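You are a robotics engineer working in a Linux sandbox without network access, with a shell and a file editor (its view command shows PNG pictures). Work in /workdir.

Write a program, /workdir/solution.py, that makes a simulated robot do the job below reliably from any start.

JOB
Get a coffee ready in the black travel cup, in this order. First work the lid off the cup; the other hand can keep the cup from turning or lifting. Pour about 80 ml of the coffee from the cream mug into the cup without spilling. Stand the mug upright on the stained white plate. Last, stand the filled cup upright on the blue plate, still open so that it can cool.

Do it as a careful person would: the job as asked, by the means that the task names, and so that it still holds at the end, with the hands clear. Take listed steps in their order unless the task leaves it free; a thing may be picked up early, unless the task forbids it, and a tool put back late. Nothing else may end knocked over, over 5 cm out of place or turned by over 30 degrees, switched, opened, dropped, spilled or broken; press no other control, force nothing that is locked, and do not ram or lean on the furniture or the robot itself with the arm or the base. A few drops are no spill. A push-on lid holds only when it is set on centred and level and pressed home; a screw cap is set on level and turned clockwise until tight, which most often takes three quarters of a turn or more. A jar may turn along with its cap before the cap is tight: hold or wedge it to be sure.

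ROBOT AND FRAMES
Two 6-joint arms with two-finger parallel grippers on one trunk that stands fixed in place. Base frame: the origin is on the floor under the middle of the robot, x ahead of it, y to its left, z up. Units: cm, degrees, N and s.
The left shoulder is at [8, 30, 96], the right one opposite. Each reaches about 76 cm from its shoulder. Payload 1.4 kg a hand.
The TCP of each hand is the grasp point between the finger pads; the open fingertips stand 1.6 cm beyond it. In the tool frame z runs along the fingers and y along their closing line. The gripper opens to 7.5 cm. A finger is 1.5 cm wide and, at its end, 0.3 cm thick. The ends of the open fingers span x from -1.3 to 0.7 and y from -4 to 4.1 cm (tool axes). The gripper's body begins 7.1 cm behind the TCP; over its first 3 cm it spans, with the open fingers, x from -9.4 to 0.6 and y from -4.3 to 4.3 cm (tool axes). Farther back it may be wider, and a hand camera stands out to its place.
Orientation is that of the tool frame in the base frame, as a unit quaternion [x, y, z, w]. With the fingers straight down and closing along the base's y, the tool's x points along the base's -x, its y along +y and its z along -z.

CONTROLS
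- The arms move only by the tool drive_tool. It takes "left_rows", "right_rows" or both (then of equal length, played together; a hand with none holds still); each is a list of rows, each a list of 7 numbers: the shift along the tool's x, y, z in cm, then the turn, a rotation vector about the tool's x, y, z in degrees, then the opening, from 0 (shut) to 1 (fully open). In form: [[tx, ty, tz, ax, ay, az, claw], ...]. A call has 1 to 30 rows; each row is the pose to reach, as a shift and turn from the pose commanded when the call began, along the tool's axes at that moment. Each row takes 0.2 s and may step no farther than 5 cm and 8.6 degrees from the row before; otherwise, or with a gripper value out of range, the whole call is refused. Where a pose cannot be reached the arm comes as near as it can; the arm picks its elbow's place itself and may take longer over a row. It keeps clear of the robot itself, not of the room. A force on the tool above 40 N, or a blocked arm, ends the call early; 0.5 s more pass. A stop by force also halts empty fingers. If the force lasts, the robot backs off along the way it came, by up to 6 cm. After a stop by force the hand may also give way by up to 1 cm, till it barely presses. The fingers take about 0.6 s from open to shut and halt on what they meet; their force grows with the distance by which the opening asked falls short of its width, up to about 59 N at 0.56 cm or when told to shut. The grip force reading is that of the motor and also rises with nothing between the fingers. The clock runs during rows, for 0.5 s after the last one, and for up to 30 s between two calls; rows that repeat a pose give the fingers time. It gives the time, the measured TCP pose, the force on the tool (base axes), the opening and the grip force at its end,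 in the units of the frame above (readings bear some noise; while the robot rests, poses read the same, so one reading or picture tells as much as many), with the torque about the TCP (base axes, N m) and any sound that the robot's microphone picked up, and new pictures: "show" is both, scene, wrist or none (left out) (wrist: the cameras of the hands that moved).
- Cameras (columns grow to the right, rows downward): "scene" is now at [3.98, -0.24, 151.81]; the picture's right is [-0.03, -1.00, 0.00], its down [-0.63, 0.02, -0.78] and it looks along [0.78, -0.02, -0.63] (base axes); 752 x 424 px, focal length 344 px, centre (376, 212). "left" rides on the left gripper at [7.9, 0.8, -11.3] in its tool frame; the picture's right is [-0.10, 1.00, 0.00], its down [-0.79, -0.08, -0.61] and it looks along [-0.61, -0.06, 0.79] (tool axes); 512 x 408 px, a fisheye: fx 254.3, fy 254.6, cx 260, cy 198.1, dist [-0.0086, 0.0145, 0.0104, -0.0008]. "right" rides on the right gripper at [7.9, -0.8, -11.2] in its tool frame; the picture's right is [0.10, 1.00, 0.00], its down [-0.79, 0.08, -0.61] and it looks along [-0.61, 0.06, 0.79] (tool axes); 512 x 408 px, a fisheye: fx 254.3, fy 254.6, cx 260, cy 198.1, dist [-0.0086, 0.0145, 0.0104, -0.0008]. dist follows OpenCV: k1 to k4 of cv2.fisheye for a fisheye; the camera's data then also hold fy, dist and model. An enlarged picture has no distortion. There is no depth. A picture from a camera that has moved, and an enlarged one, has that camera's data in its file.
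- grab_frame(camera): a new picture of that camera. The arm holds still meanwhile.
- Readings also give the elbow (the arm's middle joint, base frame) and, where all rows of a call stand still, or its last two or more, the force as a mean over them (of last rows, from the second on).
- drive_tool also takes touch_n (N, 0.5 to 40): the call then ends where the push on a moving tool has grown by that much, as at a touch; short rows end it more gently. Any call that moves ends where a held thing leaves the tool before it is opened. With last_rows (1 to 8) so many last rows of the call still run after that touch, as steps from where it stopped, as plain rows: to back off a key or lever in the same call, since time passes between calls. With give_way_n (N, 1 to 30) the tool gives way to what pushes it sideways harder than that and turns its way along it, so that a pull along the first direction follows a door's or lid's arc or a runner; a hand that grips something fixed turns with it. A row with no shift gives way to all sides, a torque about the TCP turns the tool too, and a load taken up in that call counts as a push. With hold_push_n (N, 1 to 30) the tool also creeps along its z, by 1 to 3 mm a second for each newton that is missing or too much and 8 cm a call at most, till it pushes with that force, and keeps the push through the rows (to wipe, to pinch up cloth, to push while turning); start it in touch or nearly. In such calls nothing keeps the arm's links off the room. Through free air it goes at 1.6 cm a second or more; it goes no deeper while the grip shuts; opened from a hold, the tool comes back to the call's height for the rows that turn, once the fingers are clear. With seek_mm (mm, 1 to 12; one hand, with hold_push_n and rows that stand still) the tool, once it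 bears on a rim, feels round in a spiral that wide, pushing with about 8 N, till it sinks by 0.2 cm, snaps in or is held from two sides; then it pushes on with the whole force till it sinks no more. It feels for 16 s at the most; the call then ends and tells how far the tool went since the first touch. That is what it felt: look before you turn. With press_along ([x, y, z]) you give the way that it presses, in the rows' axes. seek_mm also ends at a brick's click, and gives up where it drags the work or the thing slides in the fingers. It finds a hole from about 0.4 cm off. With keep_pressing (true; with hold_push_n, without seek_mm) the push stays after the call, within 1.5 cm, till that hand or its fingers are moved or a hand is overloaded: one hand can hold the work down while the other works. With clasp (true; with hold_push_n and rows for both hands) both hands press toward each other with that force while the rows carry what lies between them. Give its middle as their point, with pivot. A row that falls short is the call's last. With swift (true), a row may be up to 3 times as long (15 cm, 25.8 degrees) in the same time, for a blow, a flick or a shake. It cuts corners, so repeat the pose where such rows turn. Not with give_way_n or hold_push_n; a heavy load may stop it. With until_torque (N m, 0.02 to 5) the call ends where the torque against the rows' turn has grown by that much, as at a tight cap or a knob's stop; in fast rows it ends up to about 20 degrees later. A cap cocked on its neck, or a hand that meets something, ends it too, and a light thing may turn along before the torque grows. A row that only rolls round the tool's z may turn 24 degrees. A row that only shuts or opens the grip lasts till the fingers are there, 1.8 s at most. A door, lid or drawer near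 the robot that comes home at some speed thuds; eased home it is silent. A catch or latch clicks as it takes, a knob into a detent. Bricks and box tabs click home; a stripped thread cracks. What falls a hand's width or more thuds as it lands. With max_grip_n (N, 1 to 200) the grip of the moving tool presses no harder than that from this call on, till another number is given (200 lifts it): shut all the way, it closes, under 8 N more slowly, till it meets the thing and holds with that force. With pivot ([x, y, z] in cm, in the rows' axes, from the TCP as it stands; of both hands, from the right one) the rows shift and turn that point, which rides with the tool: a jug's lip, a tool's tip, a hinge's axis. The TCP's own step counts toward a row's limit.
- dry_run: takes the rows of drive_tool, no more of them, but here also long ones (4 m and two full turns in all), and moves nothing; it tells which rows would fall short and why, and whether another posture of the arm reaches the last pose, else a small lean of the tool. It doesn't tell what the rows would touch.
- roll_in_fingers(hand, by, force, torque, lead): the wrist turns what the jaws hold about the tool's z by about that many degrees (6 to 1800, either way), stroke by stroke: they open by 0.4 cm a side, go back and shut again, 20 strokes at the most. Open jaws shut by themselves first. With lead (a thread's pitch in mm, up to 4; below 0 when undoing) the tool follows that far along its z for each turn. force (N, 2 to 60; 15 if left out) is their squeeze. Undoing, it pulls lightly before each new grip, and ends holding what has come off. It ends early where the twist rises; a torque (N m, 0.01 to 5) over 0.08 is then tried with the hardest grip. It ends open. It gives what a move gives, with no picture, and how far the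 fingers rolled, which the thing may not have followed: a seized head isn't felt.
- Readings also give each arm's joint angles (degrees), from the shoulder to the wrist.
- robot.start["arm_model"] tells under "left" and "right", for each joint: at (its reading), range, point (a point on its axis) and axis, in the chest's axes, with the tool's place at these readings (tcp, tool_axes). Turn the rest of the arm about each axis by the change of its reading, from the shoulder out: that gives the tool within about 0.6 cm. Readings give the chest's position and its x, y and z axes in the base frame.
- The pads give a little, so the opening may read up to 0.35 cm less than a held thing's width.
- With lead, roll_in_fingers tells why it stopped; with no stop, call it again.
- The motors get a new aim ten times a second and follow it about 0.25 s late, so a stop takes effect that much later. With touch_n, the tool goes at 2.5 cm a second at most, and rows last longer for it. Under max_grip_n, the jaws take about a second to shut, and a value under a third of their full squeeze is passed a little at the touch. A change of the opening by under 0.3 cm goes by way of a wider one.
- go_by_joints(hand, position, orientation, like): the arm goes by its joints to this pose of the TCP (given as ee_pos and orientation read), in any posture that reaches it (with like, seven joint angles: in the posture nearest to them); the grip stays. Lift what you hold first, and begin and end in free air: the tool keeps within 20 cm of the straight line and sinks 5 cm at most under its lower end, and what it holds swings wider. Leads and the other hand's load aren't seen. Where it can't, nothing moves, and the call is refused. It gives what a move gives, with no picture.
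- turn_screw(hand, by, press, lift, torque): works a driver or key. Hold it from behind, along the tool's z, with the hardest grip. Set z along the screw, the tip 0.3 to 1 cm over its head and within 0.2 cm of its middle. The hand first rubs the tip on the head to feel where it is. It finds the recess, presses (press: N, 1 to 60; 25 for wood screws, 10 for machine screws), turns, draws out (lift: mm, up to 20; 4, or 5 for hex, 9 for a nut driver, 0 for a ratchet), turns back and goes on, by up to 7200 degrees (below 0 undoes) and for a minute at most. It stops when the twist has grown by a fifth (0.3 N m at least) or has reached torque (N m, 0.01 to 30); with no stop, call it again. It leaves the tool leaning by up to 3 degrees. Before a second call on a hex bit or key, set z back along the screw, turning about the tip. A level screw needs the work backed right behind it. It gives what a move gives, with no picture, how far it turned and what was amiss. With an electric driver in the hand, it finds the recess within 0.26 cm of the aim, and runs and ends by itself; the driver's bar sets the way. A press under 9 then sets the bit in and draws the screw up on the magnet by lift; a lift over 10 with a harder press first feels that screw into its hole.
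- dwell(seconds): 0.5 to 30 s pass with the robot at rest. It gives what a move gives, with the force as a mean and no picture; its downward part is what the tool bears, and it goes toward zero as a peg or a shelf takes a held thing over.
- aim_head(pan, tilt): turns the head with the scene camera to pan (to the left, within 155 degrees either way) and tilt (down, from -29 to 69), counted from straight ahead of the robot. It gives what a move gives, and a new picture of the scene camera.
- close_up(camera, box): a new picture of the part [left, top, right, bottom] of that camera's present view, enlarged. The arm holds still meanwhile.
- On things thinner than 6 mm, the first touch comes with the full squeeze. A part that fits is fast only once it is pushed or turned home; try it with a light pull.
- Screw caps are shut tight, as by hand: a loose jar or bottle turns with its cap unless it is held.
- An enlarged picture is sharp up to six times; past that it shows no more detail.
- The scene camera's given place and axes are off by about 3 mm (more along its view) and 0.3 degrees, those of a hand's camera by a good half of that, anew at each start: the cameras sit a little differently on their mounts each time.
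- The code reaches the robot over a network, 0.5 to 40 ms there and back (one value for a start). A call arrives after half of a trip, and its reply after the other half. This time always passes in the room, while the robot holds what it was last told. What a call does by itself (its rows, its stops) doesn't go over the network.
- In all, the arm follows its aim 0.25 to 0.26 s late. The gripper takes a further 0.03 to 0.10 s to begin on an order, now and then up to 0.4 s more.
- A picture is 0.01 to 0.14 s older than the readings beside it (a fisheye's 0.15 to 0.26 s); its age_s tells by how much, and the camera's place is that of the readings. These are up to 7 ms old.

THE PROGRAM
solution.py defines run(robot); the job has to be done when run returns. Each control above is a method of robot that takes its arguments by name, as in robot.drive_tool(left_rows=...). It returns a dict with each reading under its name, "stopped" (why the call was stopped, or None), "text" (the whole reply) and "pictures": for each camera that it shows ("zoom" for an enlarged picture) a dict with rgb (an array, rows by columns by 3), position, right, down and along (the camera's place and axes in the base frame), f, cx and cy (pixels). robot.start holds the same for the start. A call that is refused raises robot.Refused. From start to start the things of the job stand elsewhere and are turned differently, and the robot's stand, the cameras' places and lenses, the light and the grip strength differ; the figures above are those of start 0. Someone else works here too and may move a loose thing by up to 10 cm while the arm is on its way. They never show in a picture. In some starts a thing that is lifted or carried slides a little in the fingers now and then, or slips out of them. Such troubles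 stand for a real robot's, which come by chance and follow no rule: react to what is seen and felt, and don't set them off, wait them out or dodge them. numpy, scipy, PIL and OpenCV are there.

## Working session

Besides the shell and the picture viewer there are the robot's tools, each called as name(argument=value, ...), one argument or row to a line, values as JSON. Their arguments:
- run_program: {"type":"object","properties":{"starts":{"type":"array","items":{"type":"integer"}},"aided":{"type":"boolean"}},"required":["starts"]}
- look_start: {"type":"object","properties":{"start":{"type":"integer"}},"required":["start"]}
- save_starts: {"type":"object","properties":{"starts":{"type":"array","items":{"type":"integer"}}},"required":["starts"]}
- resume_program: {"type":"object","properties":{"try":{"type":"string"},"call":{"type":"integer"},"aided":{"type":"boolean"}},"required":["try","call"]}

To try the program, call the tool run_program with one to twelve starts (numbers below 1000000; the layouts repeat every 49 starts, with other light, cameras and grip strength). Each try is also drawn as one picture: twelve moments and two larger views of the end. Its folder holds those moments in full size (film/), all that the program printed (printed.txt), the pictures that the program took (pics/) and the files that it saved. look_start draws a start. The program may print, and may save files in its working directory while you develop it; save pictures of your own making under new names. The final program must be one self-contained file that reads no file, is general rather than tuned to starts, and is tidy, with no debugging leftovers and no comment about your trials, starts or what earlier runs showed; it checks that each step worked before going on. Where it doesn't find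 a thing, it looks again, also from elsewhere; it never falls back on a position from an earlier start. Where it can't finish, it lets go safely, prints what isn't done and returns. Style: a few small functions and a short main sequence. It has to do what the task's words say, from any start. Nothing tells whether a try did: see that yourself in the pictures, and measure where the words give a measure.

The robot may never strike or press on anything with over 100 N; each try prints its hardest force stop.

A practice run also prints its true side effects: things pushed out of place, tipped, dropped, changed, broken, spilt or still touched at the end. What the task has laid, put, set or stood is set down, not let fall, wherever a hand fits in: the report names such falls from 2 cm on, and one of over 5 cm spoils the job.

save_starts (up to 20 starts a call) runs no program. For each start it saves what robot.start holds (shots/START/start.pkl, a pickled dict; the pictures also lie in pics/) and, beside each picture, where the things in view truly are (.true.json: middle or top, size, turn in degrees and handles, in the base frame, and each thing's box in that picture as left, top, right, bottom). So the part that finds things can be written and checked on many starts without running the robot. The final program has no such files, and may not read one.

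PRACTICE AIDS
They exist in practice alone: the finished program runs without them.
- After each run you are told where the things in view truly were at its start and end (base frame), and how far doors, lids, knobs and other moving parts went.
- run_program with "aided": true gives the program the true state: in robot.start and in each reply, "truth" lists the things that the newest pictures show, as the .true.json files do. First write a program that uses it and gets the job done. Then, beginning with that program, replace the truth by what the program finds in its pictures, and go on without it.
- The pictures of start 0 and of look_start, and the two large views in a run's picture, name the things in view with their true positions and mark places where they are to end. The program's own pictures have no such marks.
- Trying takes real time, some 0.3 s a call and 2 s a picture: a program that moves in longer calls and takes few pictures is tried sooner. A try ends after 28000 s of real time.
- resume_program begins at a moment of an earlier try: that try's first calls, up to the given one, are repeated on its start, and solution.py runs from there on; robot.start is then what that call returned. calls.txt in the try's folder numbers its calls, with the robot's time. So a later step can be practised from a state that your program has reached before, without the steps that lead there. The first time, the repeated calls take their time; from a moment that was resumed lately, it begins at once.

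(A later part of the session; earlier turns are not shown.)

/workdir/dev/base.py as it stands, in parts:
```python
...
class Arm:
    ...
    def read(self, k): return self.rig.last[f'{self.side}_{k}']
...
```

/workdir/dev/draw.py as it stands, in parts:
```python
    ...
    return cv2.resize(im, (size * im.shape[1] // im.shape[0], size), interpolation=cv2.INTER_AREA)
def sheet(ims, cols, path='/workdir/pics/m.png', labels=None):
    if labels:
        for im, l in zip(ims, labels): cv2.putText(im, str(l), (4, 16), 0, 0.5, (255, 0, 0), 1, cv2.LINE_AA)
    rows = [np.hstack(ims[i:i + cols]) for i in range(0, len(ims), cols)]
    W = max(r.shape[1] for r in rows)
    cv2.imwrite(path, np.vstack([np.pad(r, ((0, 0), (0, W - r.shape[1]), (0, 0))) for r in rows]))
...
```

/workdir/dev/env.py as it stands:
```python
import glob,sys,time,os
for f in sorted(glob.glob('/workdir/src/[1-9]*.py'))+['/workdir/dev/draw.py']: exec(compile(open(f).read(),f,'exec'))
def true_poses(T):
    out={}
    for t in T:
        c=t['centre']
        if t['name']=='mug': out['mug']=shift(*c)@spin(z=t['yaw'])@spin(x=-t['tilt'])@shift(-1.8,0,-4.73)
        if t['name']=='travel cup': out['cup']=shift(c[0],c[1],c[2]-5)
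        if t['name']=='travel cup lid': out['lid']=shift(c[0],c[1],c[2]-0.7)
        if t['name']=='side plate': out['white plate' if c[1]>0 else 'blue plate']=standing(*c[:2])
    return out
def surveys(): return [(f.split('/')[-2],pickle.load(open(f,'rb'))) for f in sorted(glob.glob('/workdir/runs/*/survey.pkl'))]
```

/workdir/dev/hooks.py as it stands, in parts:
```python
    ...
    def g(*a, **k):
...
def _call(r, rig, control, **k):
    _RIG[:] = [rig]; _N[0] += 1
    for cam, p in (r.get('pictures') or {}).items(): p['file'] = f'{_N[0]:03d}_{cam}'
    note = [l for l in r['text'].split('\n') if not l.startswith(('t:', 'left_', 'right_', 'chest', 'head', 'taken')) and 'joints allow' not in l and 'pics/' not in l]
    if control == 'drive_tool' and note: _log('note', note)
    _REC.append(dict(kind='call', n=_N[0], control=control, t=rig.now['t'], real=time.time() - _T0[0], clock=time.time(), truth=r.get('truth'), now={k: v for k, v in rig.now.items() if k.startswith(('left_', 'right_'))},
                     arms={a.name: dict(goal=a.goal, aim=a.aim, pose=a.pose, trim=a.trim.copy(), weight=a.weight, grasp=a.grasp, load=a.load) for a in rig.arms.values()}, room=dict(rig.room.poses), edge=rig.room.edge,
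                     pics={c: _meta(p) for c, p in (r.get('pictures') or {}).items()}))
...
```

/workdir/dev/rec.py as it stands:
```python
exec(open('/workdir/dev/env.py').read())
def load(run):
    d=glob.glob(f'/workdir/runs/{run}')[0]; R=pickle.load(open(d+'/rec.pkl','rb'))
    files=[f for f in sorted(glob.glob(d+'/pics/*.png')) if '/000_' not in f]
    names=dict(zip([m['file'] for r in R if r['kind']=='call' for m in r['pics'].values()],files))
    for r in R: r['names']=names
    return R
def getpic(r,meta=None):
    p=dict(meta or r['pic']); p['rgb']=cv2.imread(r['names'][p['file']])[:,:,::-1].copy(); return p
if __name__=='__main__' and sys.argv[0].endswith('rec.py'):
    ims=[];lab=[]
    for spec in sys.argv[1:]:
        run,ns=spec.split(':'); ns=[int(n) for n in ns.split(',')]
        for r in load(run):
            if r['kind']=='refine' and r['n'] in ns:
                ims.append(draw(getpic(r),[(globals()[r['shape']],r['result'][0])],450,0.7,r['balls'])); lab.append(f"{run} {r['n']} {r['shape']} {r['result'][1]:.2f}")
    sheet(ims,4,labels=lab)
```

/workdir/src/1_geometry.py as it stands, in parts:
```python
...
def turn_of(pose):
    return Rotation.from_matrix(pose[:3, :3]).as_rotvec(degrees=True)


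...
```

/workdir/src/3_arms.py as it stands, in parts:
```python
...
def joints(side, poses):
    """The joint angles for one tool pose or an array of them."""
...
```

```bash
cd /workdir; grep -v "match .*plate\|SURVEY" runs/020_start16/log.txt | cut -c1-200 | head -40
```

```text
[7]  match cup (52.5,-15.4,0.0;0) [0.86, 0.34] err [-0.2  0.   0. ] 0 tilt 0
[8]  match mug (48.4,3.0,0.0;174) [0.89] err [-0.1 -0.2  0. ] -0 tilt 0
[8] TAKE cup BY_TOP -1 h-30/d40 (52.5,-15.4,0.0;0) > (41.8,-9.0,0.0;0) q [ 28.  25.  79.  43. -40.  46.]
[11]  confirm ('cup', 'mug') [0.89, 0.92] [0.84, 0.0]
[13]  sight right cup 1.0 d [ 0.3  -0.3  -0.57] turn [-2.   1.7  0. ] cam [0.06] true [ 52.7 -15.4  91.4] yaw 0 tilt 0 foot 0.0
[16]  sight right cup 0.96 d [0.01 0.05 0.5 ] turn [ 0.3 -0.3 -0. ] cam [0.05] true [ 52.7 -15.4  91.4] yaw 0 tilt 0 foot 0.0
[18] taken w 6.98 off [0.18 0.09 0.14] trim [-0.13  0.88 -0.46 -0.38  0.28 -0.26]
[21] carried right cup w 6.98 goal (41.8,-9.0,4.0;0) read (42.1,-8.9,3.7;0) true [42.2 -9.  95. ] yaw 0 tilt 1 foot 3.5
[22]  confirm ('mug',) [0.82] [0.35]
[25] release right cup w 6.98 goal (41.8,-9.0,-1.0;0) read (42.2,-9.2,0.0;-0) true [42.1 -9.2 91.4] yaw 0 tilt 1 foot 0.0
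[36]  match cup (42.0,-9.3,0.0;0) [0.92, 0.35] err [-0.1 -0.1  0. ] 0 tilt 0
[37]  match mug (48.4,3.0,0.0;174) [0.89] err [-0.1 -0.2  0. ] -0 tilt 0
[37] TAKE cup BY_WAIST -1 h98/d46 (42.0,-9.3,0.0;0) > None q [ 9. 28. 93. 58. 44. 91.]
[41]  confirm ('cup', 'mug') [0.93, 0.89] [0.0, 0.0]
[43]  sight right cup 0.82 d [-0.4   0.59 -1.23] turn [-3.3  2.8  0. ] cam [0.14] true [42.1 -9.2 91.4] yaw 0 tilt 0 foot 0.0
[45]  sight right cup 0.67 d [0.3  0.33 0.47] turn [ 0.3 -0.8  0. ] cam [0.13] true [42.1 -9.2 91.4] yaw 0 tilt 0 foot 0.0
[48] taken w 5.73 off [-0.13  0.    0.02] trim [ 0.24 -0.91  0.46 -0.61  0.09  0.62]
[48] TAKE cup BY_LID 1 h-60/d35 (42.0,-9.3,0.0;0) > None q [-44.  20.  89.  18. -13.   9.]
[51]  confirm ('cup', 'mug') [0.67, 0.68] [0.23, 0.78]
[53]  sight left cup 0.64 d [-0.58 -0.88  1.16] turn [ 1.4 -2.1  0. ] cam [] true [41.8 -9.1 91.4] yaw 0 tilt 0 foot 0.0
[55]  sight left cup 0.72 d [ 0.25 -0.32  0.65] turn [-0.3  0.3 -0. ] cam [] true [41.8 -9.1 91.4] yaw 0 tilt 0 foot 0.0
[58] taken w 7.11 off [-0.01  0.13 -0.05] trim [-0.27  0.55 -0.65  0.75  0.25 -0.14]
[59] note ['heard: pop']
[62] parted left cup w 7.11 goal (42.0,-9.3,2.8;-0) read (41.9,-9.2,2.8;0) true [41.7 -9.1 91.4] yaw 0 tilt 0 foot 0.0
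[63] parted right cup w 5.73 goal (42.0,-9.3,0.0;-0) read (41.8,-9.2,-0.1;-0) true [41.7 -9.1 91.4] yaw 0 tilt 0 foot 0.0
[65] release right cup w 5.73 goal (42.0,-9.3,0.0;-0) read (41.8,-9.2,-0.1;-0) true [41.7 -9.1 91.4] yaw 0 tilt 0 foot 0.0
[73] carried left lid w 7.11 goal (41.8,13.5,5.0;11) read (41.5,13.1,4.9;11) true [41.2 12.2 96.8] yaw 0 tilt 16 foot 4.4
[76] release left lid w 7.11 goal (41.8,13.5,-0.0;11) read (41.8,13.3,0.4;11) true [41.5 12.4 92.4] yaw 0 tilt 16 foot -0.1
[86]  match cup (41.4,-9.1,0.0;0) [0.33, 0.86] err [-0.3 -0.1  0. ] 0 tilt 0
[87]  match mug (48.4,3.0,0.0;174) [0.9] err [-0.1 -0.2  0. ] -0 tilt 0
[88]  match lid (41.6,12.3,0.0;0) [0.93] err [ 0.1 -0.2  0. ] 0 tilt 0
[88] TAKE mug BY_HANDLE 1 h-6/d30 (48.4,3.0,0.0;174) > None q [-48.   5. 121.   3.  35. -24.]
[93]  confirm ('cup', 'mug') [0.95, 0.63] [0.0, 0.47]
[95]  sight left mug 0.87 d [-0.76 -0.98  0.25] turn [1.4 1.9 0. ] cam [-0.01] true [48.5  3.2 91.4] yaw 174.0 tilt 0 foot 0.0
[97]  sight left mug 0.89 d [ 0.26 -0.19  0.84] turn [-1.  -0.4  0. ] cam [-0.02] true [48.5  3.2 91.4] yaw 174.0 tilt 0 foot 0.0
[102] taken w 1.38 off [-0.09 -0.05  0.09] trim [ 0.04  0.5  -0.48  0.63 -0.17 -0.01]
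[105]  droop 0 [1.0, 1.0, 0.47, 0.37, 0.38] true [48.6  2.7 94.9] yaw 178.0 tilt 0 foot 3.4
[107] carried left mug w 1.38 goal (49.8,-0.2,4.0;137) read (49.7,-0.3,4.5;137) true [48.9  0.1 95. ] yaw 142.0 tilt 3 foot 3.2
[108]  confirm ('cup',) [0.79] [0.0]
[111]  gauge ml 89.3 tilt 38 34.2 lip d [-0.22  0.64 -0.4 ] turn [3.8 0.4 0. ] true tilt 33
```

View /workdir/runs/020_start16/film.png

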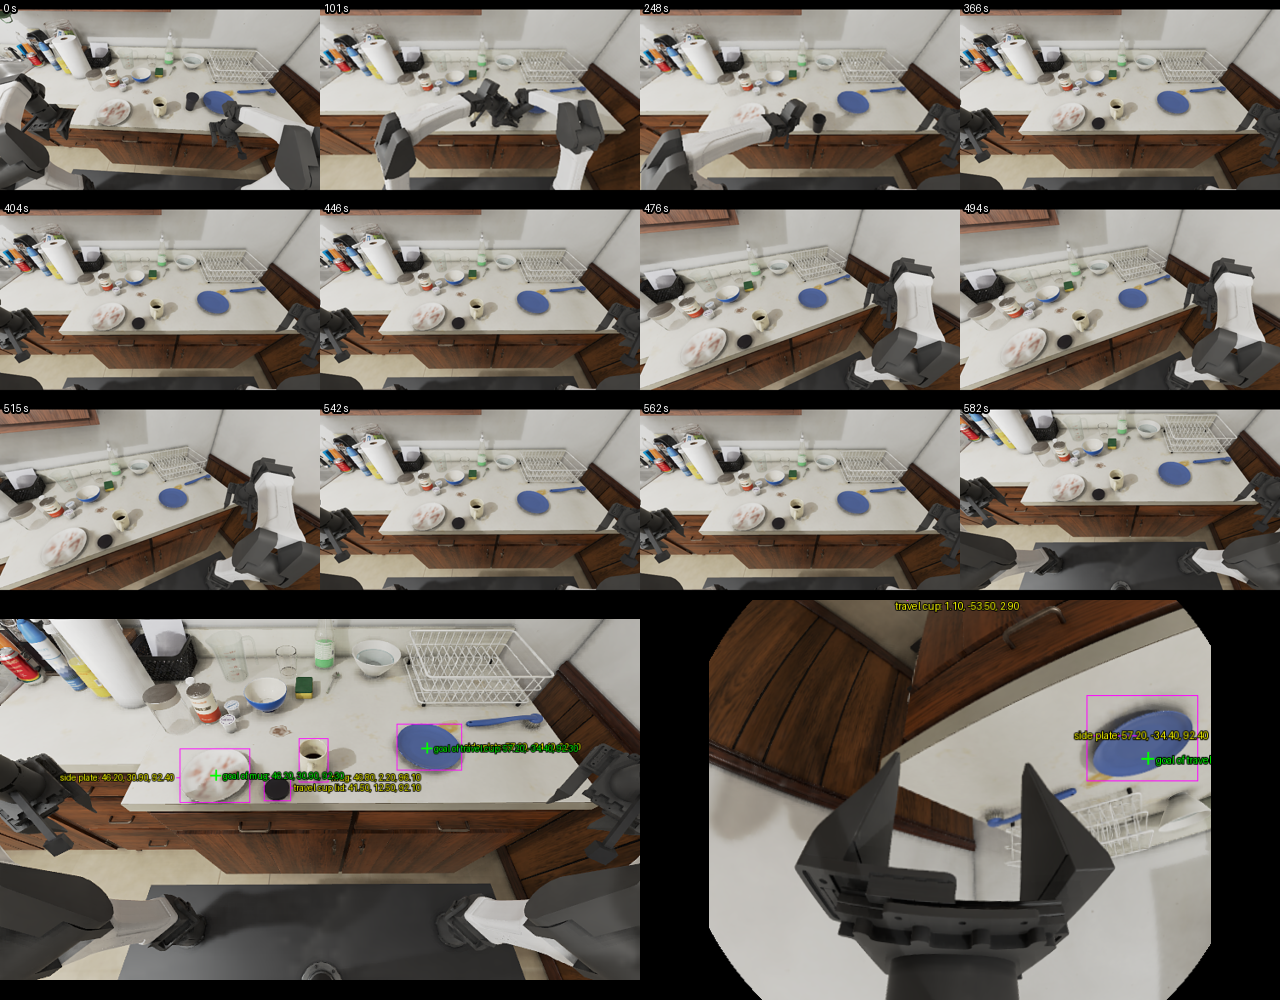

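```bash
cd /workdir; grep -v "match .*plate\|SURVEY" runs/020_start16/log.txt | cut -c1-200 | sed -n 41,80p; python - <<'E'
exec(open('/workdir/dev/rec.py').read())
np.set_printoptions(precision=1,suppress=True,linewidth=200)
for r in load('020_start16'):
    if r['kind']=='call' and 107<=r['n']<=126 and r['control']=='drive_tool':
        a=r['arms']['left']; print(r['n'],'goal',joints(1,a['goal']),'aim',joints(1,a['aim']),'q',r['now']['left_joint angles'],r['now']['left_force'])
E
```

```text
[114]  gauge ml 121.5 tilt 48 46.2 lip d [-0.14 -0.08 -1.66] turn [ 1.8 -2.8  0. ] true tilt 46
[117]  gauge ml 136.0 tilt 52 51.2 lip d [ 0.75  0.04 -0.88] turn [ 0.8  0.4 -0. ] true tilt 51
[119] note ['stops so far: 1', 'stopped in row 11 (left hand): the arm was blocked; the commanded pose is now the measured one']
[120] note ['stops so far: 1']
[121] note ['stops so far: 1']
[123]  droop 4.3 [0.98, 1.0, 0.44, 0.42, 0.43] true [49.1 -0.4 94.8] yaw 140.0 tilt 6 foot 2.7
[124] note ['stops so far: 1']
[125] carried left mug w 1.38 goal (48.4,3.0,4.7;174) read (47.9,3.5,3.1;174) true [48.1  3.4 94.4] yaw 178.0 tilt 3 foot 2.6
[126] note ['stops so far: 1']
[127] note ['stops so far: 1']
[128] release left mug w 1.38 goal (48.4,3.0,-1.0;174) read (48.7,2.9,0.2;175) true [48.6  3.  91.5] yaw 178.0 tilt 1 foot 0.0
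[129] note ['stops so far: 1']
[130] note ['stops so far: 1']
[131] note ['stops so far: 1']
[132] note ['stops so far: 1']
[133] note ['stops so far: 1']
[134] note ['stops so far: 1']
[135] note ['stops so far: 1']
[139]  match cup NO (41.4,-9.1,0.0;0) [0.22, 0.33] 
[140]  match cup (37.8,-9.5,0.0;0) [0.53, 0.98] err [-0.2 -0.1  0. ] 0 tilt 0
[141]  match mug (48.5,2.9,0.0;177) [0.91] err [-0.1 -0.2  0. ] -2 tilt 0
[142]  match lid (41.6,12.3,0.0;0) [0.93] err [ 0.1 -0.2  0. ] 0 tilt 0
[142] TAKE mug BY_HANDLE 1 h-11/d27 (48.4,2.0,0.0;169) > None q [-48.   3. 125.  -5.  32. -19.]
[143] note ['stops so far: 1']
[144] note ['stops so far: 1']
[145] note ['stops so far: 1']
[147]  confirm ('cup', 'mug') [0.97, 0.62] [0.0, 0.45]
[148] note ['stops so far: 1']
[149]  sight left mug 0.91 d [-0.81 -1.22  0.96] turn [ 1.1  1.  -0. ] cam [-0.02] true [48.6  3.1 91.4] yaw 179.0 tilt 0 foot 0.0
[150] note ['stops so far: 1']
[151] note ['stops so far: 1']
[152] note ['stops so far: 1']
[153]  sight left mug 0.87 d [0.35 0.17 0.41] turn [-0.4  0.6  0. ] cam [0.01] true [48.6  3.1 91.4] yaw 179.0 tilt 0 foot 0.0
[154] note ['stops so far: 1']
[155] note ['stops so far: 1']
[156] note ['stops so far: 1']
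[156] taken w 1.43 off [-0.15 -0.08  0.2 ] trim [ 0.33 -0.24 -1.66 -2.31 -0.53  1.33]
[157] note ['stops so far: 1']
[159]  droop 0 [0.91, 0.89, 0.63, 0.68, 0.37] true [48.   2.5 92.8] yaw 173.0 tilt 5 foot 0.8
[160] note ['stops so far: 1']
109 goal [-29.2  10.4  99.1   9.5 -24.6  49.6] aim [-29.2   8.7  97.5   2.9 -25.7  49.7] q [29.4, 9.6, 0.0, 99.5, 8.4, 65.8, -49.1] [-6.5, 2.3, -6.1]
110 goal [-29.7  10.3 100.6   6.7 -27.5  56.3] aim [-29.7   8.5  99.    0.1 -28.7  56.6] q [29.6, 9.6, 0.0, 100.0, 6.5, 62.8, -55.8] [1.0, -0.3, -2.3]
112 goal [-31.9   8.9 105.8  -0.5 -26.8  62.2] aim [-31.9   7.1 104.2  -7.3 -27.8  62.5] q [31.6, 9.6, 0.0, 104.6, 0.2, 63.1, -61.7] [3.9, -1.2, -3.8]
113 goal [-34.2   5.1 112.9  -7.4 -23.3  65. ] aim [-34.2   3.4 111.2 -14.5 -24.   65.3] q [33.9, 5.8, 0.0, 112.4, -7.6, 66.5, -64.9] [3.5, -2.7, -3.5]
115 goal [-32.4   5.8 111.1  -7.3 -27.4  64.8] aim [-32.4   4.  109.4 -14.3 -28.2  65.1] q [32.4, 5.8, 0.0, 112.1, -7.9, 62.9, -64.8] [-2.4, 0.8, -7.6]
116 goal [-33.8   3.9 116.2 -13.8 -24.9  68.2] aim [-33.8   2.1 114.6 -21.1 -25.6  68.5] q [33.3, 4.7, 0.0, 115.7, -14.2, 64.5, -67.7] [4.4, -2.0, -3.1]
118 goal [-33.3   3.9 111.   -5.6 -26.   65.1] aim [-33.3   2.1 109.3 -12.8 -26.8  65.3] q [33.2, 4.6, 0.0, 111.4, -6.9, 64.1, -65.6] [-0.7, 0.4, -7.8]
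119 goal [-34.9   1.8 116.5 -12.3 -23.4  68.5] aim [-34.9   0.1 114.8 -19.6 -24.   68.8] q [34.6, 3.0, 0.0, 116.7, -6.6, 67.1, -67.9] [-0.8, 0.6, -2.1]
120 goal [-31.4   7.  103.5   1.2 -28.7  63.3] aim [-31.4   5.2 101.8  -5.8 -29.7  63.5] q [31.5, 7.5, 0.0, 105.2, 0.2, 62.1, -63.8] [-4.6, 2.3, -6.6]
121 goal [-31.6  -0.8 109.8  13.   -9.5   6.2] aim [-31.6  -2.4 108.1   6.4 -10.    6.2] q [31.9, 1.1, 0.0, 110.1, 12.6, 80.5, -6.8] [2.7, -2.4, -3.3]
124 goal [-49.6   3.4 106.5  20.5  36.2 -26.3] aim [-49.6   1.9 105.1  15.4  38.5 -26.3] q [49.4, 3.7, 0.0, 107.9, 20.9, 125.3, 26.7] [-2.2, 3.9, -7.0]
126 goal [-49.6   5.4 115.2   9.7  36.2 -26.3] aim [-49.6   3.9 113.8   4.6  38.5 -26.3] q [49.5, 5.1, 0.0, 115.0, 9.5, 126.3, 26.9] [0.1, 0.2, 0.7]
```

```bash
cd /workdir; sed -i "s/'chest', 'head', 'taken'/'chest', 'head', 'taken', 'stops so'/" dev/hooks.py; cat > dev/lg.sh <<'E'
#!/bin/bash
# lg.sh RUN [pattern] 
grep -v "match .*plate\|SURVEY\|stops so far: .'\]" /workdir/runs/$1/log.txt | grep "${2:-.}" | sed -e 's/  */ /g' -e 's/\[ /[/g' -e 's/ \]/]/g'| cut -c1-${3:-170}
E
chmod +x dev/lg.sh; dev/lg.sh 020_start16 | awk -F'[][]' '$2>=159 && $2<195'; cat dev/g1.py; for s in 0 5 7 10 14; do echo == $s; dev/lg.sh 020_start$s "gauge\|stroke\|droop\|HANDLE"; done
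```

```text
[159] droop 0 [0.91, 0.89, 0.63, 0.68, 0.37] true [48. 2.5 92.8] yaw 173.0 tilt 5 foot 0.8
[161] carried left mug w 1.38 goal (46.1,-0.6,4.0;137) read (45.8,-0.5,2.3;137) true [45.2 -0.3 92.8] yaw 140.0 tilt 8 foot 0.6
[162] confirm ('cup',) [0.8] [0.0]
[165] gauge ml 85.9 tilt 38 32.3 lip d [-0.9 0.75 -2.35] turn [5.9 -3.8 0.] true tilt 32
[168] gauge ml 119.3 tilt 48 46.0 lip d [-0.02 -0.24 -1.77] turn [2.1 -2.2 0.] true tilt 46
[169] note ['stops so far: 2', 'stopped in row 2 (left hand): the arm was blocked; the commanded pose is now the measured one']
[173] droop 0.8 [1.0, 0.99, 0.46, 0.42, 0.34] true [45.7 -0.5 95.2] yaw 140.0 tilt 7 foot 3.0
[175] carried left mug w 1.38 goal (48.4,2.0,4.1;169) read (48.2,2.6,2.9;169) true [48.2 2.5 93.9] yaw 172.0 tilt 5 foot 2.0
[178] release left mug w 1.38 goal (48.4,2.0,-1.0;169) read (48.8,1.8,0.3;170) true [48.6 2. 91.6] yaw 173.0 tilt 1 foot -0.1
[189] match cup NO (37.8,-9.5,0.0;0) [0.03, 0.03] 
[190] match cup NO (38.3,11.2,0.0;0) [0.09, 0.19] 
[191] match mug (48.5,1.9,0.0;172) [0.9] err [-0.1 -0.1 0.] -1 tilt 0
[193] match cup NO (37.8,-9.5,0.0;0) [0.02, 0.02] 
[194] match cup NO (38.3,11.6,0.0;0) [0.12, 0.16] 
exec(open('/workdir/dev/rec.py').read())
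ims=[];lab=[]
ring=lambda r,z:[(r*np.cos(a),r*np.sin(a),z) for a in np.linspace(0,6.283,70)]
for run in sys.argv[1:]:
    for r in load(run):
        if r['kind']=='call' and r['truth']: T=true_poses(r['truth']).get('mug')
        if r['kind']=='gauge':
            p=getpic(r); M,v=gauge(p,r['expected'])
            print(run,r['n'],round(v,1),round(tilt_of(M),1),round(tilt_of(T)),(M-T)[:3,3])
            ims.append(draw(p,[apply(M,ring(MUG_MOUTH,9.4)),apply(M,ring(MUG_BORE,MUG_FLOOR))],450,0.6)); lab.append(f"{r['n']} {v:.0f}")
sheet(ims,4,labels=lab)
== 0
[189] TAKE mug BY_HANDLE 1 h-48/d38 (60.1,11.1,0.0;132) > None q [-8. 24. 93. 18. -30. 27.]
[205] droop 1.9 [0.99, 0.97, 0.43, 0.42, 0.44] true [60.5 11.1 94.4] yaw 135.0 tilt 1 foot 2.9
[211] gauge ml 123.8 tilt 38 39.8 lip d [0.36 -0.25 0.83] turn [-1.6 -3.6 0.] true tilt 40
[214] gauge ml 118.2 tilt 48 46.4 lip d [-0.06 -0.36 -1.01] turn [1.6 -0.6 0.] true tilt 46
[217] gauge ml 119.7 tilt 52 52.3 lip d [0.23 0.1 0.08] turn [-0.3 0.1 0.] true tilt 52
[220] gauge ml 121.6 tilt 52 51.7 lip d [0.04 0.06 -0.31] turn [0.3 -0.6 0.] true tilt 52
[221] stroke [52. 119.7 80.] peak 82.5
[225] gauge ml 42.8 tilt 59 60.1 lip d [-0.11 0.01 1.02] turn [-1.1 0. 0.] true tilt 60
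[228] gauge ml 38.3 tilt 59 60.1 lip d [0.08 -0.25 0.16] turn [-1.1 -2.7 0.] true tilt 59
[232] droop 6.7 [0.9, 0.96, 0.93, 0.39, 0.33] true [60.9 1.5 95.9] yaw 147.0 tilt 7 foot 3.7
== 5
[94] TAKE mug BY_HANDLE 1 h-16/d34 (52.3,9.7,0.0;164) > None q [-28. 1. 125. -2. 10. -7.]
[108] droop 31.3 [0.3, 0.35, 0.39, 0.33, 0.46] true [51.5 10.3 91.6] yaw 163.0 tilt 2 foot 0.0
[130] TAKE mug BY_HANDLE 1 h-18/d30 (53.3,9.1,0.0;162) > None q [-28. 1. 127. -7. 9. -5.]
[144] droop 0 [0.87, 0.74, 0.37, 0.48, 0.34] true [53.3 9.4 94.8] yaw 162.0 tilt 1 foot 3.3
[150] gauge ml 95.9 tilt 38 37.5 lip d [-0.13 0.29 0.76] turn [0.6 3. 0.] true tilt 37
[153] gauge ml 118.5 tilt 48 46.4 lip d [-0.19 -0.29 -0.86] turn [1.6 -1.5 0.] true tilt 46
[156] gauge ml 117.6 tilt 52 51.4 lip d [-0.16 -0.11 -0.02] turn [0.6 -0.2 -0.] true tilt 52
[159] gauge ml 119.7 tilt 52 52.3 lip d [0.15 0.09 -0.44] turn [-0.3 -0.1 0.] true tilt 52
[160] stroke [52. 118.5 80.] peak 82.5
[164] gauge ml 39.9 tilt 59 59.2 lip d [-0.33 -0.15 0.34] turn [-0.2 -0.2 -0.] true tilt 59
[167] gauge ml 39.3 tilt 59 59.7 lip d [-0.3 0.06 0.47] turn [-0.7 -0.3 0.] true tilt 59
[171] droop 1.5 [0.99, 0.96, 0.71, 0.33, 0.32] true [51.6 9.2 97.3] yaw 146.0 tilt 3 foot 5.5
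== 7
[10] TAKE mug BY_HANDLE 1 h5/d27 (73.3,1.2,0.0;-175) > (64.5,8.0,0.0;-175) q [-33. 58. 40. 25. 34. -20.]
[26] droop 12.1 [0.38, 0.55, 0.57, 0.69, 0.55] true [71. 1.4 91.5] yaw -174.0 tilt 1 foot 0.0
[106] TAKE mug BY_HANDLE 1 h-1/d38 (63.4,6.6,0.0;179) > None q [-30. 31. 84. 17. 23. -19.]
[121] droop 0.1 [0.96, 0.94, 0.47, 0.44, 0.3] true [63.4 6.4 94.7] yaw 178.0 tilt 1 foot 3.2
[127] gauge ml 103.5 tilt 38 40.1 lip d [0.83 -0.15 0.17] turn [-2.1 -1.6 0.] true tilt 40
[130] gauge ml 115.9 tilt 48 47.3 lip d [0.16 -0.33 -1.08] turn [0.8 -1.9 0.] true tilt 47
[133] gauge ml 117.8 tilt 52 52.3 lip d [0.1 0.26 0.09] turn [-0.3 -0.5 0.] true tilt 52
[136] gauge ml 116.0 tilt 52 52.1 lip d [0.05 -0.12 -0.22] turn [-0.1 0.3 0.] true tilt 52
[137] stroke [52. 116. 80.] peak 83.0
[141] gauge ml 42.1 tilt 59 59.8 lip d [0.01 0.03 0.19] turn [-0.8 -0.2 0.] true tilt 59
[144] gauge ml 53.6 tilt 59 64.5 lip d [-0.24 0.3 0.45] turn [-5.4 -3.4 0.] true tilt 58
[148] droop 1.3 [0.99, 0.93, 0.62, 0.35, 0.34] true [57.5 -6.7 96.9] yaw 146.0 tilt 2 foot 5.2
== 10
[208] TAKE mug BY_HANDLE 1 h-1/d43 (57.6,7.3,0.0;179) > None q [-33. 22. 94. 22. 23. -23.]
[222] droop 0.4 [1.0, 0.96, 0.79, 0.47, 0.42] true [57.8 7.2 94.7] yaw -180.0 tilt 0 foot 3.2
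[228] gauge ml 97.0 tilt 38 37.2 lip d [0.5 -0.07 -0.22] turn [0.8 -0.5 0.] true tilt 37
[231] gauge ml 115.8 tilt 48 46.7 lip d [-0.1 -0.15 -0.45] turn [1.3 -1. 0.] true tilt 47
[234] gauge ml 117.3 tilt 52 52.2 lip d [0.03 -0.01 -0.1] turn [-0.2 -0.2 -0.] true tilt 52
[237] gauge ml 120.2 tilt 52 52.0 lip d [0.06 -0.05 -0.15] turn [0. -0.2 -0.] true tilt 52
[238] stroke [52. 117.3 80.] peak 83.0
[242] gauge ml 40.0 tilt 59 58.7 lip d [-0.27 -0.02 0.56] turn [0.3 -0.9 0.] true tilt 59
[245] gauge ml 40.3 tilt 59 59.1 lip d [-0.23 0.16 0.7] turn [-0.1 0.3 -0.] true tilt 60
[248] gauge ml 38.7 tilt 59 59.5 lip d [-0.44 0.02 0.35] turn [-0.5 -0.3 -0.] true tilt 60
[252] droop 1.2 [1.0, 1.0, 0.91, 0.41, 0.54] true [52.8 1.6 96.7] yaw 142.0 tilt 1 foot 5.1
== 14
[101] TAKE mug BY_HANDLE 1 h-21/d34 (75.4,7.8,0.0;159) > None q [-17. 51. 52. 21. -4. 2.]
[118] droop 0.1 [0.88, 0.69, 0.5, 0.55, 0.35] true [73.7 7.5 93.1] yaw 159.0 tilt 2 foot 1.5
[124] gauge ml 124.1 tilt 38 40.4 lip d [0.71 -0.06 0.79] turn [-2.3 -1.4 0.] true tilt 40
[127] gauge ml 118.3 tilt 48 47.7 lip d [-0.25 -0.11 -0.87] turn [0.3 -1. 0.] true tilt 47
[130] gauge ml 121.6 tilt 52 51.8 lip d [0.45 0.02 -0.47] turn [0.3 -1. 0.] true tilt 51
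[133] gauge ml 131.7 tilt 52 53.6 lip d [0.36 -0.03 -0.13] turn [-1.6 -1.4 0.] true tilt 52
[134] stroke [52. 121.6 80.] peak 82.0
[138] gauge ml 56.4 tilt 59 58.2 lip d [-0.05 0.03 0.39] turn [0.8 2.1 0.] true tilt 57
[141] gauge ml 51.8 tilt 59 58.8 lip d [-0.08 -0.03 -0.02] turn [0.2 0. 0.] true tilt 58
[142] stroke [59. 51.8 10.2] peak 79.0
[146] gauge ml 43.4 tilt 59 59.6 lip d [0.2 -0.05 0.24] turn [-0.5 -3.2 0.] true tilt 58
[149] SETBACK in gauge the coffee in the mug cannot be made out shares [0.86, 0.85]
[153] droop 0.5 [1.0, 0.99, 0.51, 0.42, 0.33] true [62.4 -1.4 95.4] yaw 151.0 tilt 5 foot 3.5
[171] TAKE mug BY_HANDLE 1 h-23/d34 (75.5,7.4,0.0;157) > (62.1,31.4,0.7;160) q [-16. 52. 51. 21. -5. 3.]
[188] droop 0.3 [0.9, 0.73, 0.44, 0.45, 0.4] true [73.8 7.3 94.2] yaw 159.0 tilt 1 foot 2.7
[209] TAKE mug BY_HANDLE 1 h-23/d34 (75.7,7.4,0.0;157) > (57.7,44.1,0.7;160) q [-16. 53. 49. 22. -5. 3.]
[223] droop 4.9 [0.93, 0.93, 0.71, 0.66, 0.46] true [73.7 7.2 92.3] yaw 158.0 tilt 2 foot 0.6
```

```bash
cd /workdir; cat > dev/j.py <<'E'
exec(open('/workdir/dev/rec.py').read())
np.set_printoptions(precision=1,suppress=True,linewidth=200)
run,side,a,b=sys.argv[1:5]; s=1 if side=='left' else -1
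for r in load(run):
    if r['kind']=='call' and int(a)<=r['n']<=int(b) and r['control']in('drive_tool','dwell'):
        A=r['arms'][side]; g=joints(s,A['goal']); n=r['now']; print(r['n'],f"t{r['t']:.0f}",'goal',g.round(),'aim-g',joints(s,A['aim'])-g,'q-g',joints(s,A['pose'])-g,n[side+'_force'],n[side+'_gripper_width'],n[side+'_grasp_force'])
E
cat > dev/pic.py <<'E'
exec(open('/workdir/dev/rec.py').read())
ims=[];lab=[]
for spec in sys.argv[2:]:
    run,ns=spec.split(':'); names=load(run)[0]['names']
    for n in ns.split(','):
        f=[v for k,v in names.items() if int(k[:3])==int(n)][0]; im=cv2.imread(f); h=int(sys.argv[1])
        im=cv2.resize(im,(im.shape[1]*h//im.shape[0],h),interpolation=cv2.INTER_AREA); w=h*5//4; x=(im.shape[1]-w)//2; im=im[:,x:x+w].copy()
        cv2.putText(im,f'{run} {n}',(3,12),0,0.45,(0,0,255),1); ims.append(im)
c=min(len(ims),1500//ims[0].shape[1]); ims+=[0*ims[0]]*(-len(ims)%c)
cv2.imwrite('/workdir/pics/m.png',np.vstack([np.hstack(ims[i:i+c]) for i in range(0,len(ims),c)]))
E
python dev/j.py 020_start16 left 103 120 | sed 's/  */ /g'; python dev/j.py 020_start16 left 156 170| sed 's/  */ /g'; python dev/pic.py 290 020_start16:114,117,165,168 020_start5:108,144 020_start7:26 020_start14:223
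```

```text
103 t166 goal [-50. 4. 108. 19. 36. -26.] aim-g [ 0. -1.5 -1.4 -5.1 2.3 0. ] q-g [ 0.1 0.7 -0.1 -0.9 -0.3 0. ] [3.2, -3.2, -4.4] 1.38 59.9
104 t168 goal [-50. 4. 108. 19. 36. -26.] aim-g [ 0. -1.5 -1.4 -5.1 2.3 0. ] q-g [ 0.1 0.7 0. -1. -0.2 0. ] [0.7, -0.4, -5.7] 1.38 59.9
106 t170 goal [-32. -0. 114. 8. -10. 6.] aim-g [ 0. -1.6 -1.6 -6.6 -0.5 0. ] q-g [-0.1 -1. 1.1 -1.2 0.1 -0.3] [-6.7, 3.2, -8.1] 1.38 59.9
109 t173 goal [-29. 10. 99. 10. -25. 50.] aim-g [-0. -1.8 -1.6 -6.6 -1.1 0.2] q-g [-0.3 -0.8 0.3 -1.2 0.5 -0.6] [-6.5, 2.3, -6.1] 1.38 60.3
110 t176 goal [-30. 10. 101. 7. -28. 56.] aim-g [ 0. -1.8 -1.6 -6.6 -1.2 0.2] q-g [ 0.1 -0.6 -0.6 -0.4 0.4 -0.7] [1.0, -0.3, -2.3] 1.38 60.1
112 t177 goal [-32. 9. 106. -0. -27. 62.] aim-g [ 0. -1.8 -1.7 -6.8 -1. 0.2] q-g [ 0.2 0.7 -1.3 0.7 -0.1 -0.5] [3.9, -1.2, -3.8] 1.38 59.7
113 t180 goal [-34. 5. 113. -7. -23. 65.] aim-g [ 0. -1.8 -1.7 -7.2 -0.8 0.3] q-g [ 0.2 0.6 -0.5 -0.3 -0.1 -0.2] [3.5, -2.7, -3.5] 1.38 59.8
115 t181 goal [-32. 6. 111. -7. -27. 65.] aim-g [ 0. -1.8 -1.7 -7.1 -0.9 0.3] q-g [-0.1 0.1 0.8 -0.4 0.2 0.1] [-2.4, 0.8, -7.6] 1.38 59.7
116 t184 goal [-34. 4. 116. -14. -25. 68.] aim-g [ 0. -1.8 -1.7 -7.3 -0.7 0.3] q-g [ 0.4 0.8 -0.6 -0.4 -0.4 -0.6] [4.4, -2.0, -3.1] 1.38 59.9
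118 t185 goal [-33. 4. 111. -6. -26. 65.] aim-g [ 0. -1.7 -1.7 -7.1 -0.8 0.3] q-g [ 0. 0.8 0.4 -1.3 0.2 0.5] [-0.7, 0.4, -7.8] 1.38 59.9
119 t188 goal [-35. 2. 116. -12. -23. 69.] aim-g [ 0. -1.7 -1.7 -7.4 -0.6 0.3] q-g [ 0.1 1.3 0.2 5.7 0.7 -0.6] [-0.8, 0.6, -2.1] 1.38 60.6
120 t190 goal [-31. 7. 103. 1. -29. 63.] aim-g [ 0. -1.8 -1.7 -6.9 -1. 0.3] q-g [-0.2 0.5 1.6 -0.9 0.9 0.5] [-4.6, 2.3, -6.6] 1.38 60.4
156 t244 goal [-49. 3. 119. 3. 33. -20.] aim-g [ 0.3 -0.2 -1.7 -2.3 -0.5 1.3] q-g [ 0.2 0.3 -0.1 -0.7 -0.4 0.6] [-1.1, 1.9, 0.4] 1.43 60.4
157 t246 goal [-49. 1. 112. 12. 33. -20.] aim-g [-0. -1.5 -1.5 -5.7 1.9 0. ] q-g [ 0.3 1.5 0.9 0.7 -0.2 -1. ] [3.8, -4.3, -4.7] 1.38 59.5
158 t248 goal [-49. 1. 112. 12. 33. -20.] aim-g [-0. -1.5 -1.5 -5.7 1.9 0. ] q-g [ 0.3 1.5 0.8 0.8 -0.1 -1.1] [1.3, -0.4, -6.3] 1.38 60.1
160 t251 goal [-36. -8. 122. 5. -6. 4.] aim-g [-0. -1.5 -1.7 -6.9 -0.3 0. ] q-g [-0.3 1.5 0.2 0.5 0.3 -0.3] [-1.1, -0.5, -5.4] 1.38 60.1
163 t254 goal [-32. 3. 108. 5. -24. 47.] aim-g [-0. -1.7 -1.7 -6.8 -1. 0.3] q-g [-0.2 0.4 1.3 -0.2 0.6 -0.3] [-1.1, -1.0, -3.4] 1.38 60.0
164 t257 goal [-33. 3. 109. 3. -27. 54.] aim-g [ 0. -1.7 -1.7 -6.9 -1.1 0.3] q-g [-0. 0.5 0.2 1.1 0.8 -0.3] [-1.4, 0.0, -2.3] 1.38 60.0
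166 t258 goal [-33. 2. 112. -6. -31. 61.] aim-g [-0. -1.7 -1.7 -7.1 -0.9 0.4] q-g [ 0.1 1. -0.1 1.3 0.5 -0.1] [2.3, -0.8, -0.2] 1.38 60.1
167 t261 goal [-36. -1. 119. -11. -27. 64.] aim-g [-0. -1.7 -1.7 -7.4 -0.7 0.4] q-g [ 0.3 1.7 -0.2 1.4 -0.3 -0.3] [3.4, -2.5, -4.1] 1.38 60.1
169 t263 goal [-34. -1. 117. -11. -31. 64.] aim-g [ 0. -1.7 -1.7 -7.2 -0.7 0.4] q-g [-0.5 2.3 2.2 6.7 1.9 -0.2] [0.3, 1.1, -1.5] 1.38 60.0
170 t264 goal [-32. 2. 110. -5. -34. 62.] aim-g [-0. -1.7 -1.7 -7. -0.9 0.4] q-g [-0.1 0.2 1.5 0.4 0.8 0.5] [-4.6, 0.8, -6.1] 1.38 59.8
```

View /workdir/pics/m.png

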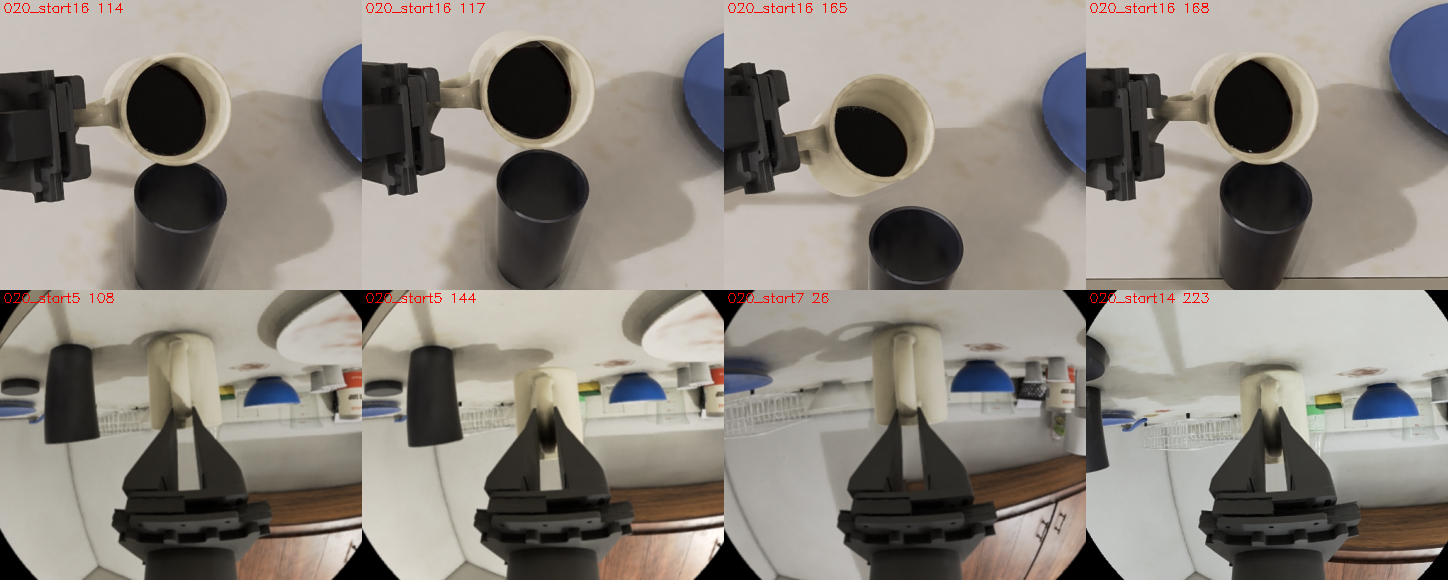

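```bash
cd /workdir; python - <<'E'
exec(open('/workdir/dev/rec.py').read())
for d in sorted(glob.glob('runs/0[12]*/rec.pkl')):
    run=d.split('/')[1]; out=[]
    for r in pickle.load(open(d,'rb')):
        if r['kind']=='call' and r['control']=='drive_tool':
            A=r['arms']['left']; D=inv(A['aim'])@A['pose']; q=joints(1,A['pose'])-joints(1,A['aim']); out.append((round(norm(D[:3,3]),1).item(),round(norm(turn_of(D)),1).item(),round(np.abs(q).max(),1).item(),r['n']))
    print(run,sorted(out)[::-1][:6])
E
python dev/g1.py 020_start16 020_start14 020_start7 020_start0 020_start5 020_start10| sed 's/  */ /g'; grep -n "blocked" -B1 -A1 runs/020_start16/calls.txt | cut -c1-250 | head; sed -n 118,120p runs/020_start16/calls.txt | cut -c1-300
```

```text
016_start16 [(7.0, 13.8, 8.7, 81), (4.6, 7.2, 3.3, 80), (2.7, 3.5, 2.3, 86), (2.7, 3.5, 2.3, 84), (2.5, 3.1, 5.4, 72), (2.5, 2.7, 5.2, 74)]
017_start14 [(11.8, 18.5, 12.4, 37), (9.9, 14.7, 9.1, 36), (4.7, 6.4, 3.4, 35), (0.7, 0.9, 0.7, 33), (0.5, 0.8, 1.1, 32), (0.5, 0.4, 0.9, 30)]
017_start16 [(5.6, 9.8, 6.0, 113), (5.5, 9.7, 6.0, 112), (4.2, 7.1, 4.1, 79), (2.9, 5.1, 2.4, 109), (2.5, 4.8, 2.3, 107), (2.4, 3.9, 1.7, 65)]
017_start8 [(6.0, 10.6, 6.5, 188), (5.8, 11.2, 8.1, 186), (5.8, 11.0, 7.7, 189), (5.8, 11.0, 7.7, 185), (5.3, 10.3, 7.0, 183), (5.2, 9.9, 6.5, 182)]
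018_start14 [(7.9, 11.8, 6.5, 49), (7.0, 10.4, 4.4, 25), (6.1, 9.8, 4.9, 48), (6.1, 9.5, 5.5, 26), (5.0, 9.0, 6.0, 29), (4.9, 8.7, 5.1, 52)]
018_start16 [(4.3, 7.9, 3.6, 42), (4.3, 7.8, 3.2, 43), (4.0, 7.0, 2.5, 85), (3.8, 7.2, 3.7, 23), (3.8, 6.9, 3.1, 65), (3.8, 6.7, 3.4, 27)]
018_start65 [(5.0, 9.1, 4.6, 64), (5.0, 9.1, 4.5, 65), (4.4, 7.8, 3.3, 40), (4.3, 8.1, 3.8, 21), (4.2, 7.6, 3.2, 41), (4.1, 8.1, 3.9, 22)]
018_start8 [(7.4, 16.0, 6.3, 120), (7.4, 13.4, 6.8, 107), (7.4, 13.4, 6.7, 106), (6.1, 12.8, 5.2, 119), (5.5, 10.8, 4.5, 118), (4.5, 8.5, 4.6, 64)]
019_start16 [(4.3, 8.0, 4.1, 20), (4.2, 7.5, 2.9, 60), (4.1, 7.7, 3.6, 43), (3.8, 7.4, 3.3, 124), (3.8, 6.8, 2.6, 80), (3.7, 6.9, 3.5, 189)]
019_start65 [(4.7, 8.2, 3.6, 83), (4.7, 8.2, 3.6, 82), (4.5, 8.0, 3.6, 36), (4.5, 8.0, 3.6, 35), (4.0, 7.6, 3.2, 69), (4.0, 7.1, 3.1, 98)]
019_start8 [(5.2, 10.0, 5.6, 206), (5.2, 10.0, 5.6, 205), (5.1, 9.8, 6.5, 218), (4.6, 9.4, 7.1, 221), (4.6, 8.6, 4.5, 62), (4.5, 8.9, 5.0, 192)]
020_start0 [(7.1, 11.3, 7.0, 219), (7.0, 10.9, 6.1, 215), (6.8, 10.9, 6.8, 216), (6.7, 11.1, 7.4, 213), (6.6, 10.7, 6.5, 212), (5.6, 9.2, 5.8, 218)]
020_start10 [(5.8, 9.9, 6.1, 236), (5.7, 9.9, 6.2, 233), (5.6, 9.9, 6.5, 230), (5.5, 9.5, 5.9, 232), (5.4, 9.4, 5.9, 229), (5.0, 8.9, 5.6, 227)]
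020_start14 [(7.5, 12.2, 8.1, 129), (7.3, 11.7, 7.6, 132), (7.2, 11.4, 6.9, 125), (7.0, 11.5, 7.5, 126), (6.8, 10.8, 6.4, 131), (6.6, 10.8, 6.8, 128)]
020_start16 [(12.0, 22.2, 13.9, 169), (9.6, 18.5, 13.1, 119), (7.7, 14.1, 8.8, 167), (7.2, 12.6, 7.5, 170), (7.2, 11.6, 6.0, 120), (7.0, 13.1, 8.4, 166)]
020_start5 [(5.9, 10.7, 6.5, 158), (5.7, 10.5, 6.6, 154), (5.6, 10.8, 7.4, 155), (5.5, 10.4, 6.8, 152), (5.5, 10.1, 6.1, 151), (5.5, 9.5, 4.7, 114)]
020_start7 [(6.9, 11.0, 6.8, 135), (6.9, 10.8, 6.4, 131), (6.8, 11.2, 7.2, 132), (6.8, 11.1, 7.2, 129), (6.4, 10.7, 7.2, 128), (5.9, 5.2, 4.0, 76)]
020_start16 111 89.3 34.2 33 [ 0.43 -0.49 0.03]
020_start16 114 121.5 46.2 46 [ 0.07 -0.04 0.04]
020_start16 117 136.0 51.2 51 [ 0.88 -0.24 -0.79]
020_start16 165 85.9 32.3 32 [-0.26 -0.13 0.44]
020_start16 168 119.3 46.0 46 [ 0.09 -0. -0.11]
020_start14 124 124.1 40.4 40 [0.81 0.42 0.21]
020_start14 127 118.3 47.7 47 [0.09 0.5 0.82]
020_start14 130 121.6 51.8 51 [0.31 0.59 0.61]
020_start14 133 131.7 53.6 52 [0.65 0.88 0.51]
020_start14 138 56.4 58.2 57 [0.86 0.37 0.31]
020_start14 141 51.8 58.8 58 [0.68 0.38 0.26]
020_start14 146 43.4 59.6 58 [0.58 0.61 0.44]
020_start7 127 103.5 40.1 40 [ 0.16 -0.01 -0.15]
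020_start7 130 115.9 47.3 47 [ 0.15 0.34 -0.17]
020_start7 133 117.8 52.3 52 [ 0.19 0.29 -0.11]
020_start7 136 116.0 52.1 52 [ 0.27 0.25 -0.25]
020_start7 141 42.1 59.8 59 [ 0.46 0.31 -0.23]
020_start7 144 53.6 64.5 58 [0.29 1.22 1.12]
020_start0 211 123.8 39.8 40 [-0.23 -0.1 0.16]
020_start0 214 118.2 46.4 46 [-0.67 -0.12 0.53]
020_start0 217 119.7 52.3 52 [-0.52 -0.1 0.38]
020_start0 220 121.6 51.7 52 [-0.59 -0.1 0.39]
020_start0 225 42.8 60.1 60 [-0.46 -0.06 0.47]
020_start0 228 38.3 60.1 59 [-0.57 -0.03 0.58]
020_start5 150 95.9 37.5 37 [ 0.26 -0.57 0.29]
020_start5 153 118.5 46.4 46 [-0.14 -0.14 0.27]
020_start5 156 117.6 51.4 52 [-0.28 -0.18 0.34]
020_start5 159 119.7 52.3 52 [-0.01 -0.19 0.17]
020_start5 164 39.9 59.2 59 [-0.28 -0.08 0.51]
020_start5 167 39.3 59.7 59 [-0.54 -0.14 0.82]
020_start10 228 97.0 37.2 37 [ 0.17 -0.32 -0.03]
020_start10 231 115.8 46.7 47 [ 0.04 -0.08 -0.13]
020_start10 234 117.3 52.2 52 [ 0.13 -0.12 -0.21]
020_start10 237 120.2 52.0 52 [ 0.16 -0.16 -0.29]
020_start10 242 40.0 58.7 59 [ 0.03 -0.01 0.04]
020_start10 245 40.3 59.1 60 [-0.22 -0.02 0.18]
020_start10 248 38.7 59.5 60 [-0.63 0.04 0.71]
118 184.9 s drive_tool
119 188.1 s drive_tool
120 189.6 s drive_tool
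```

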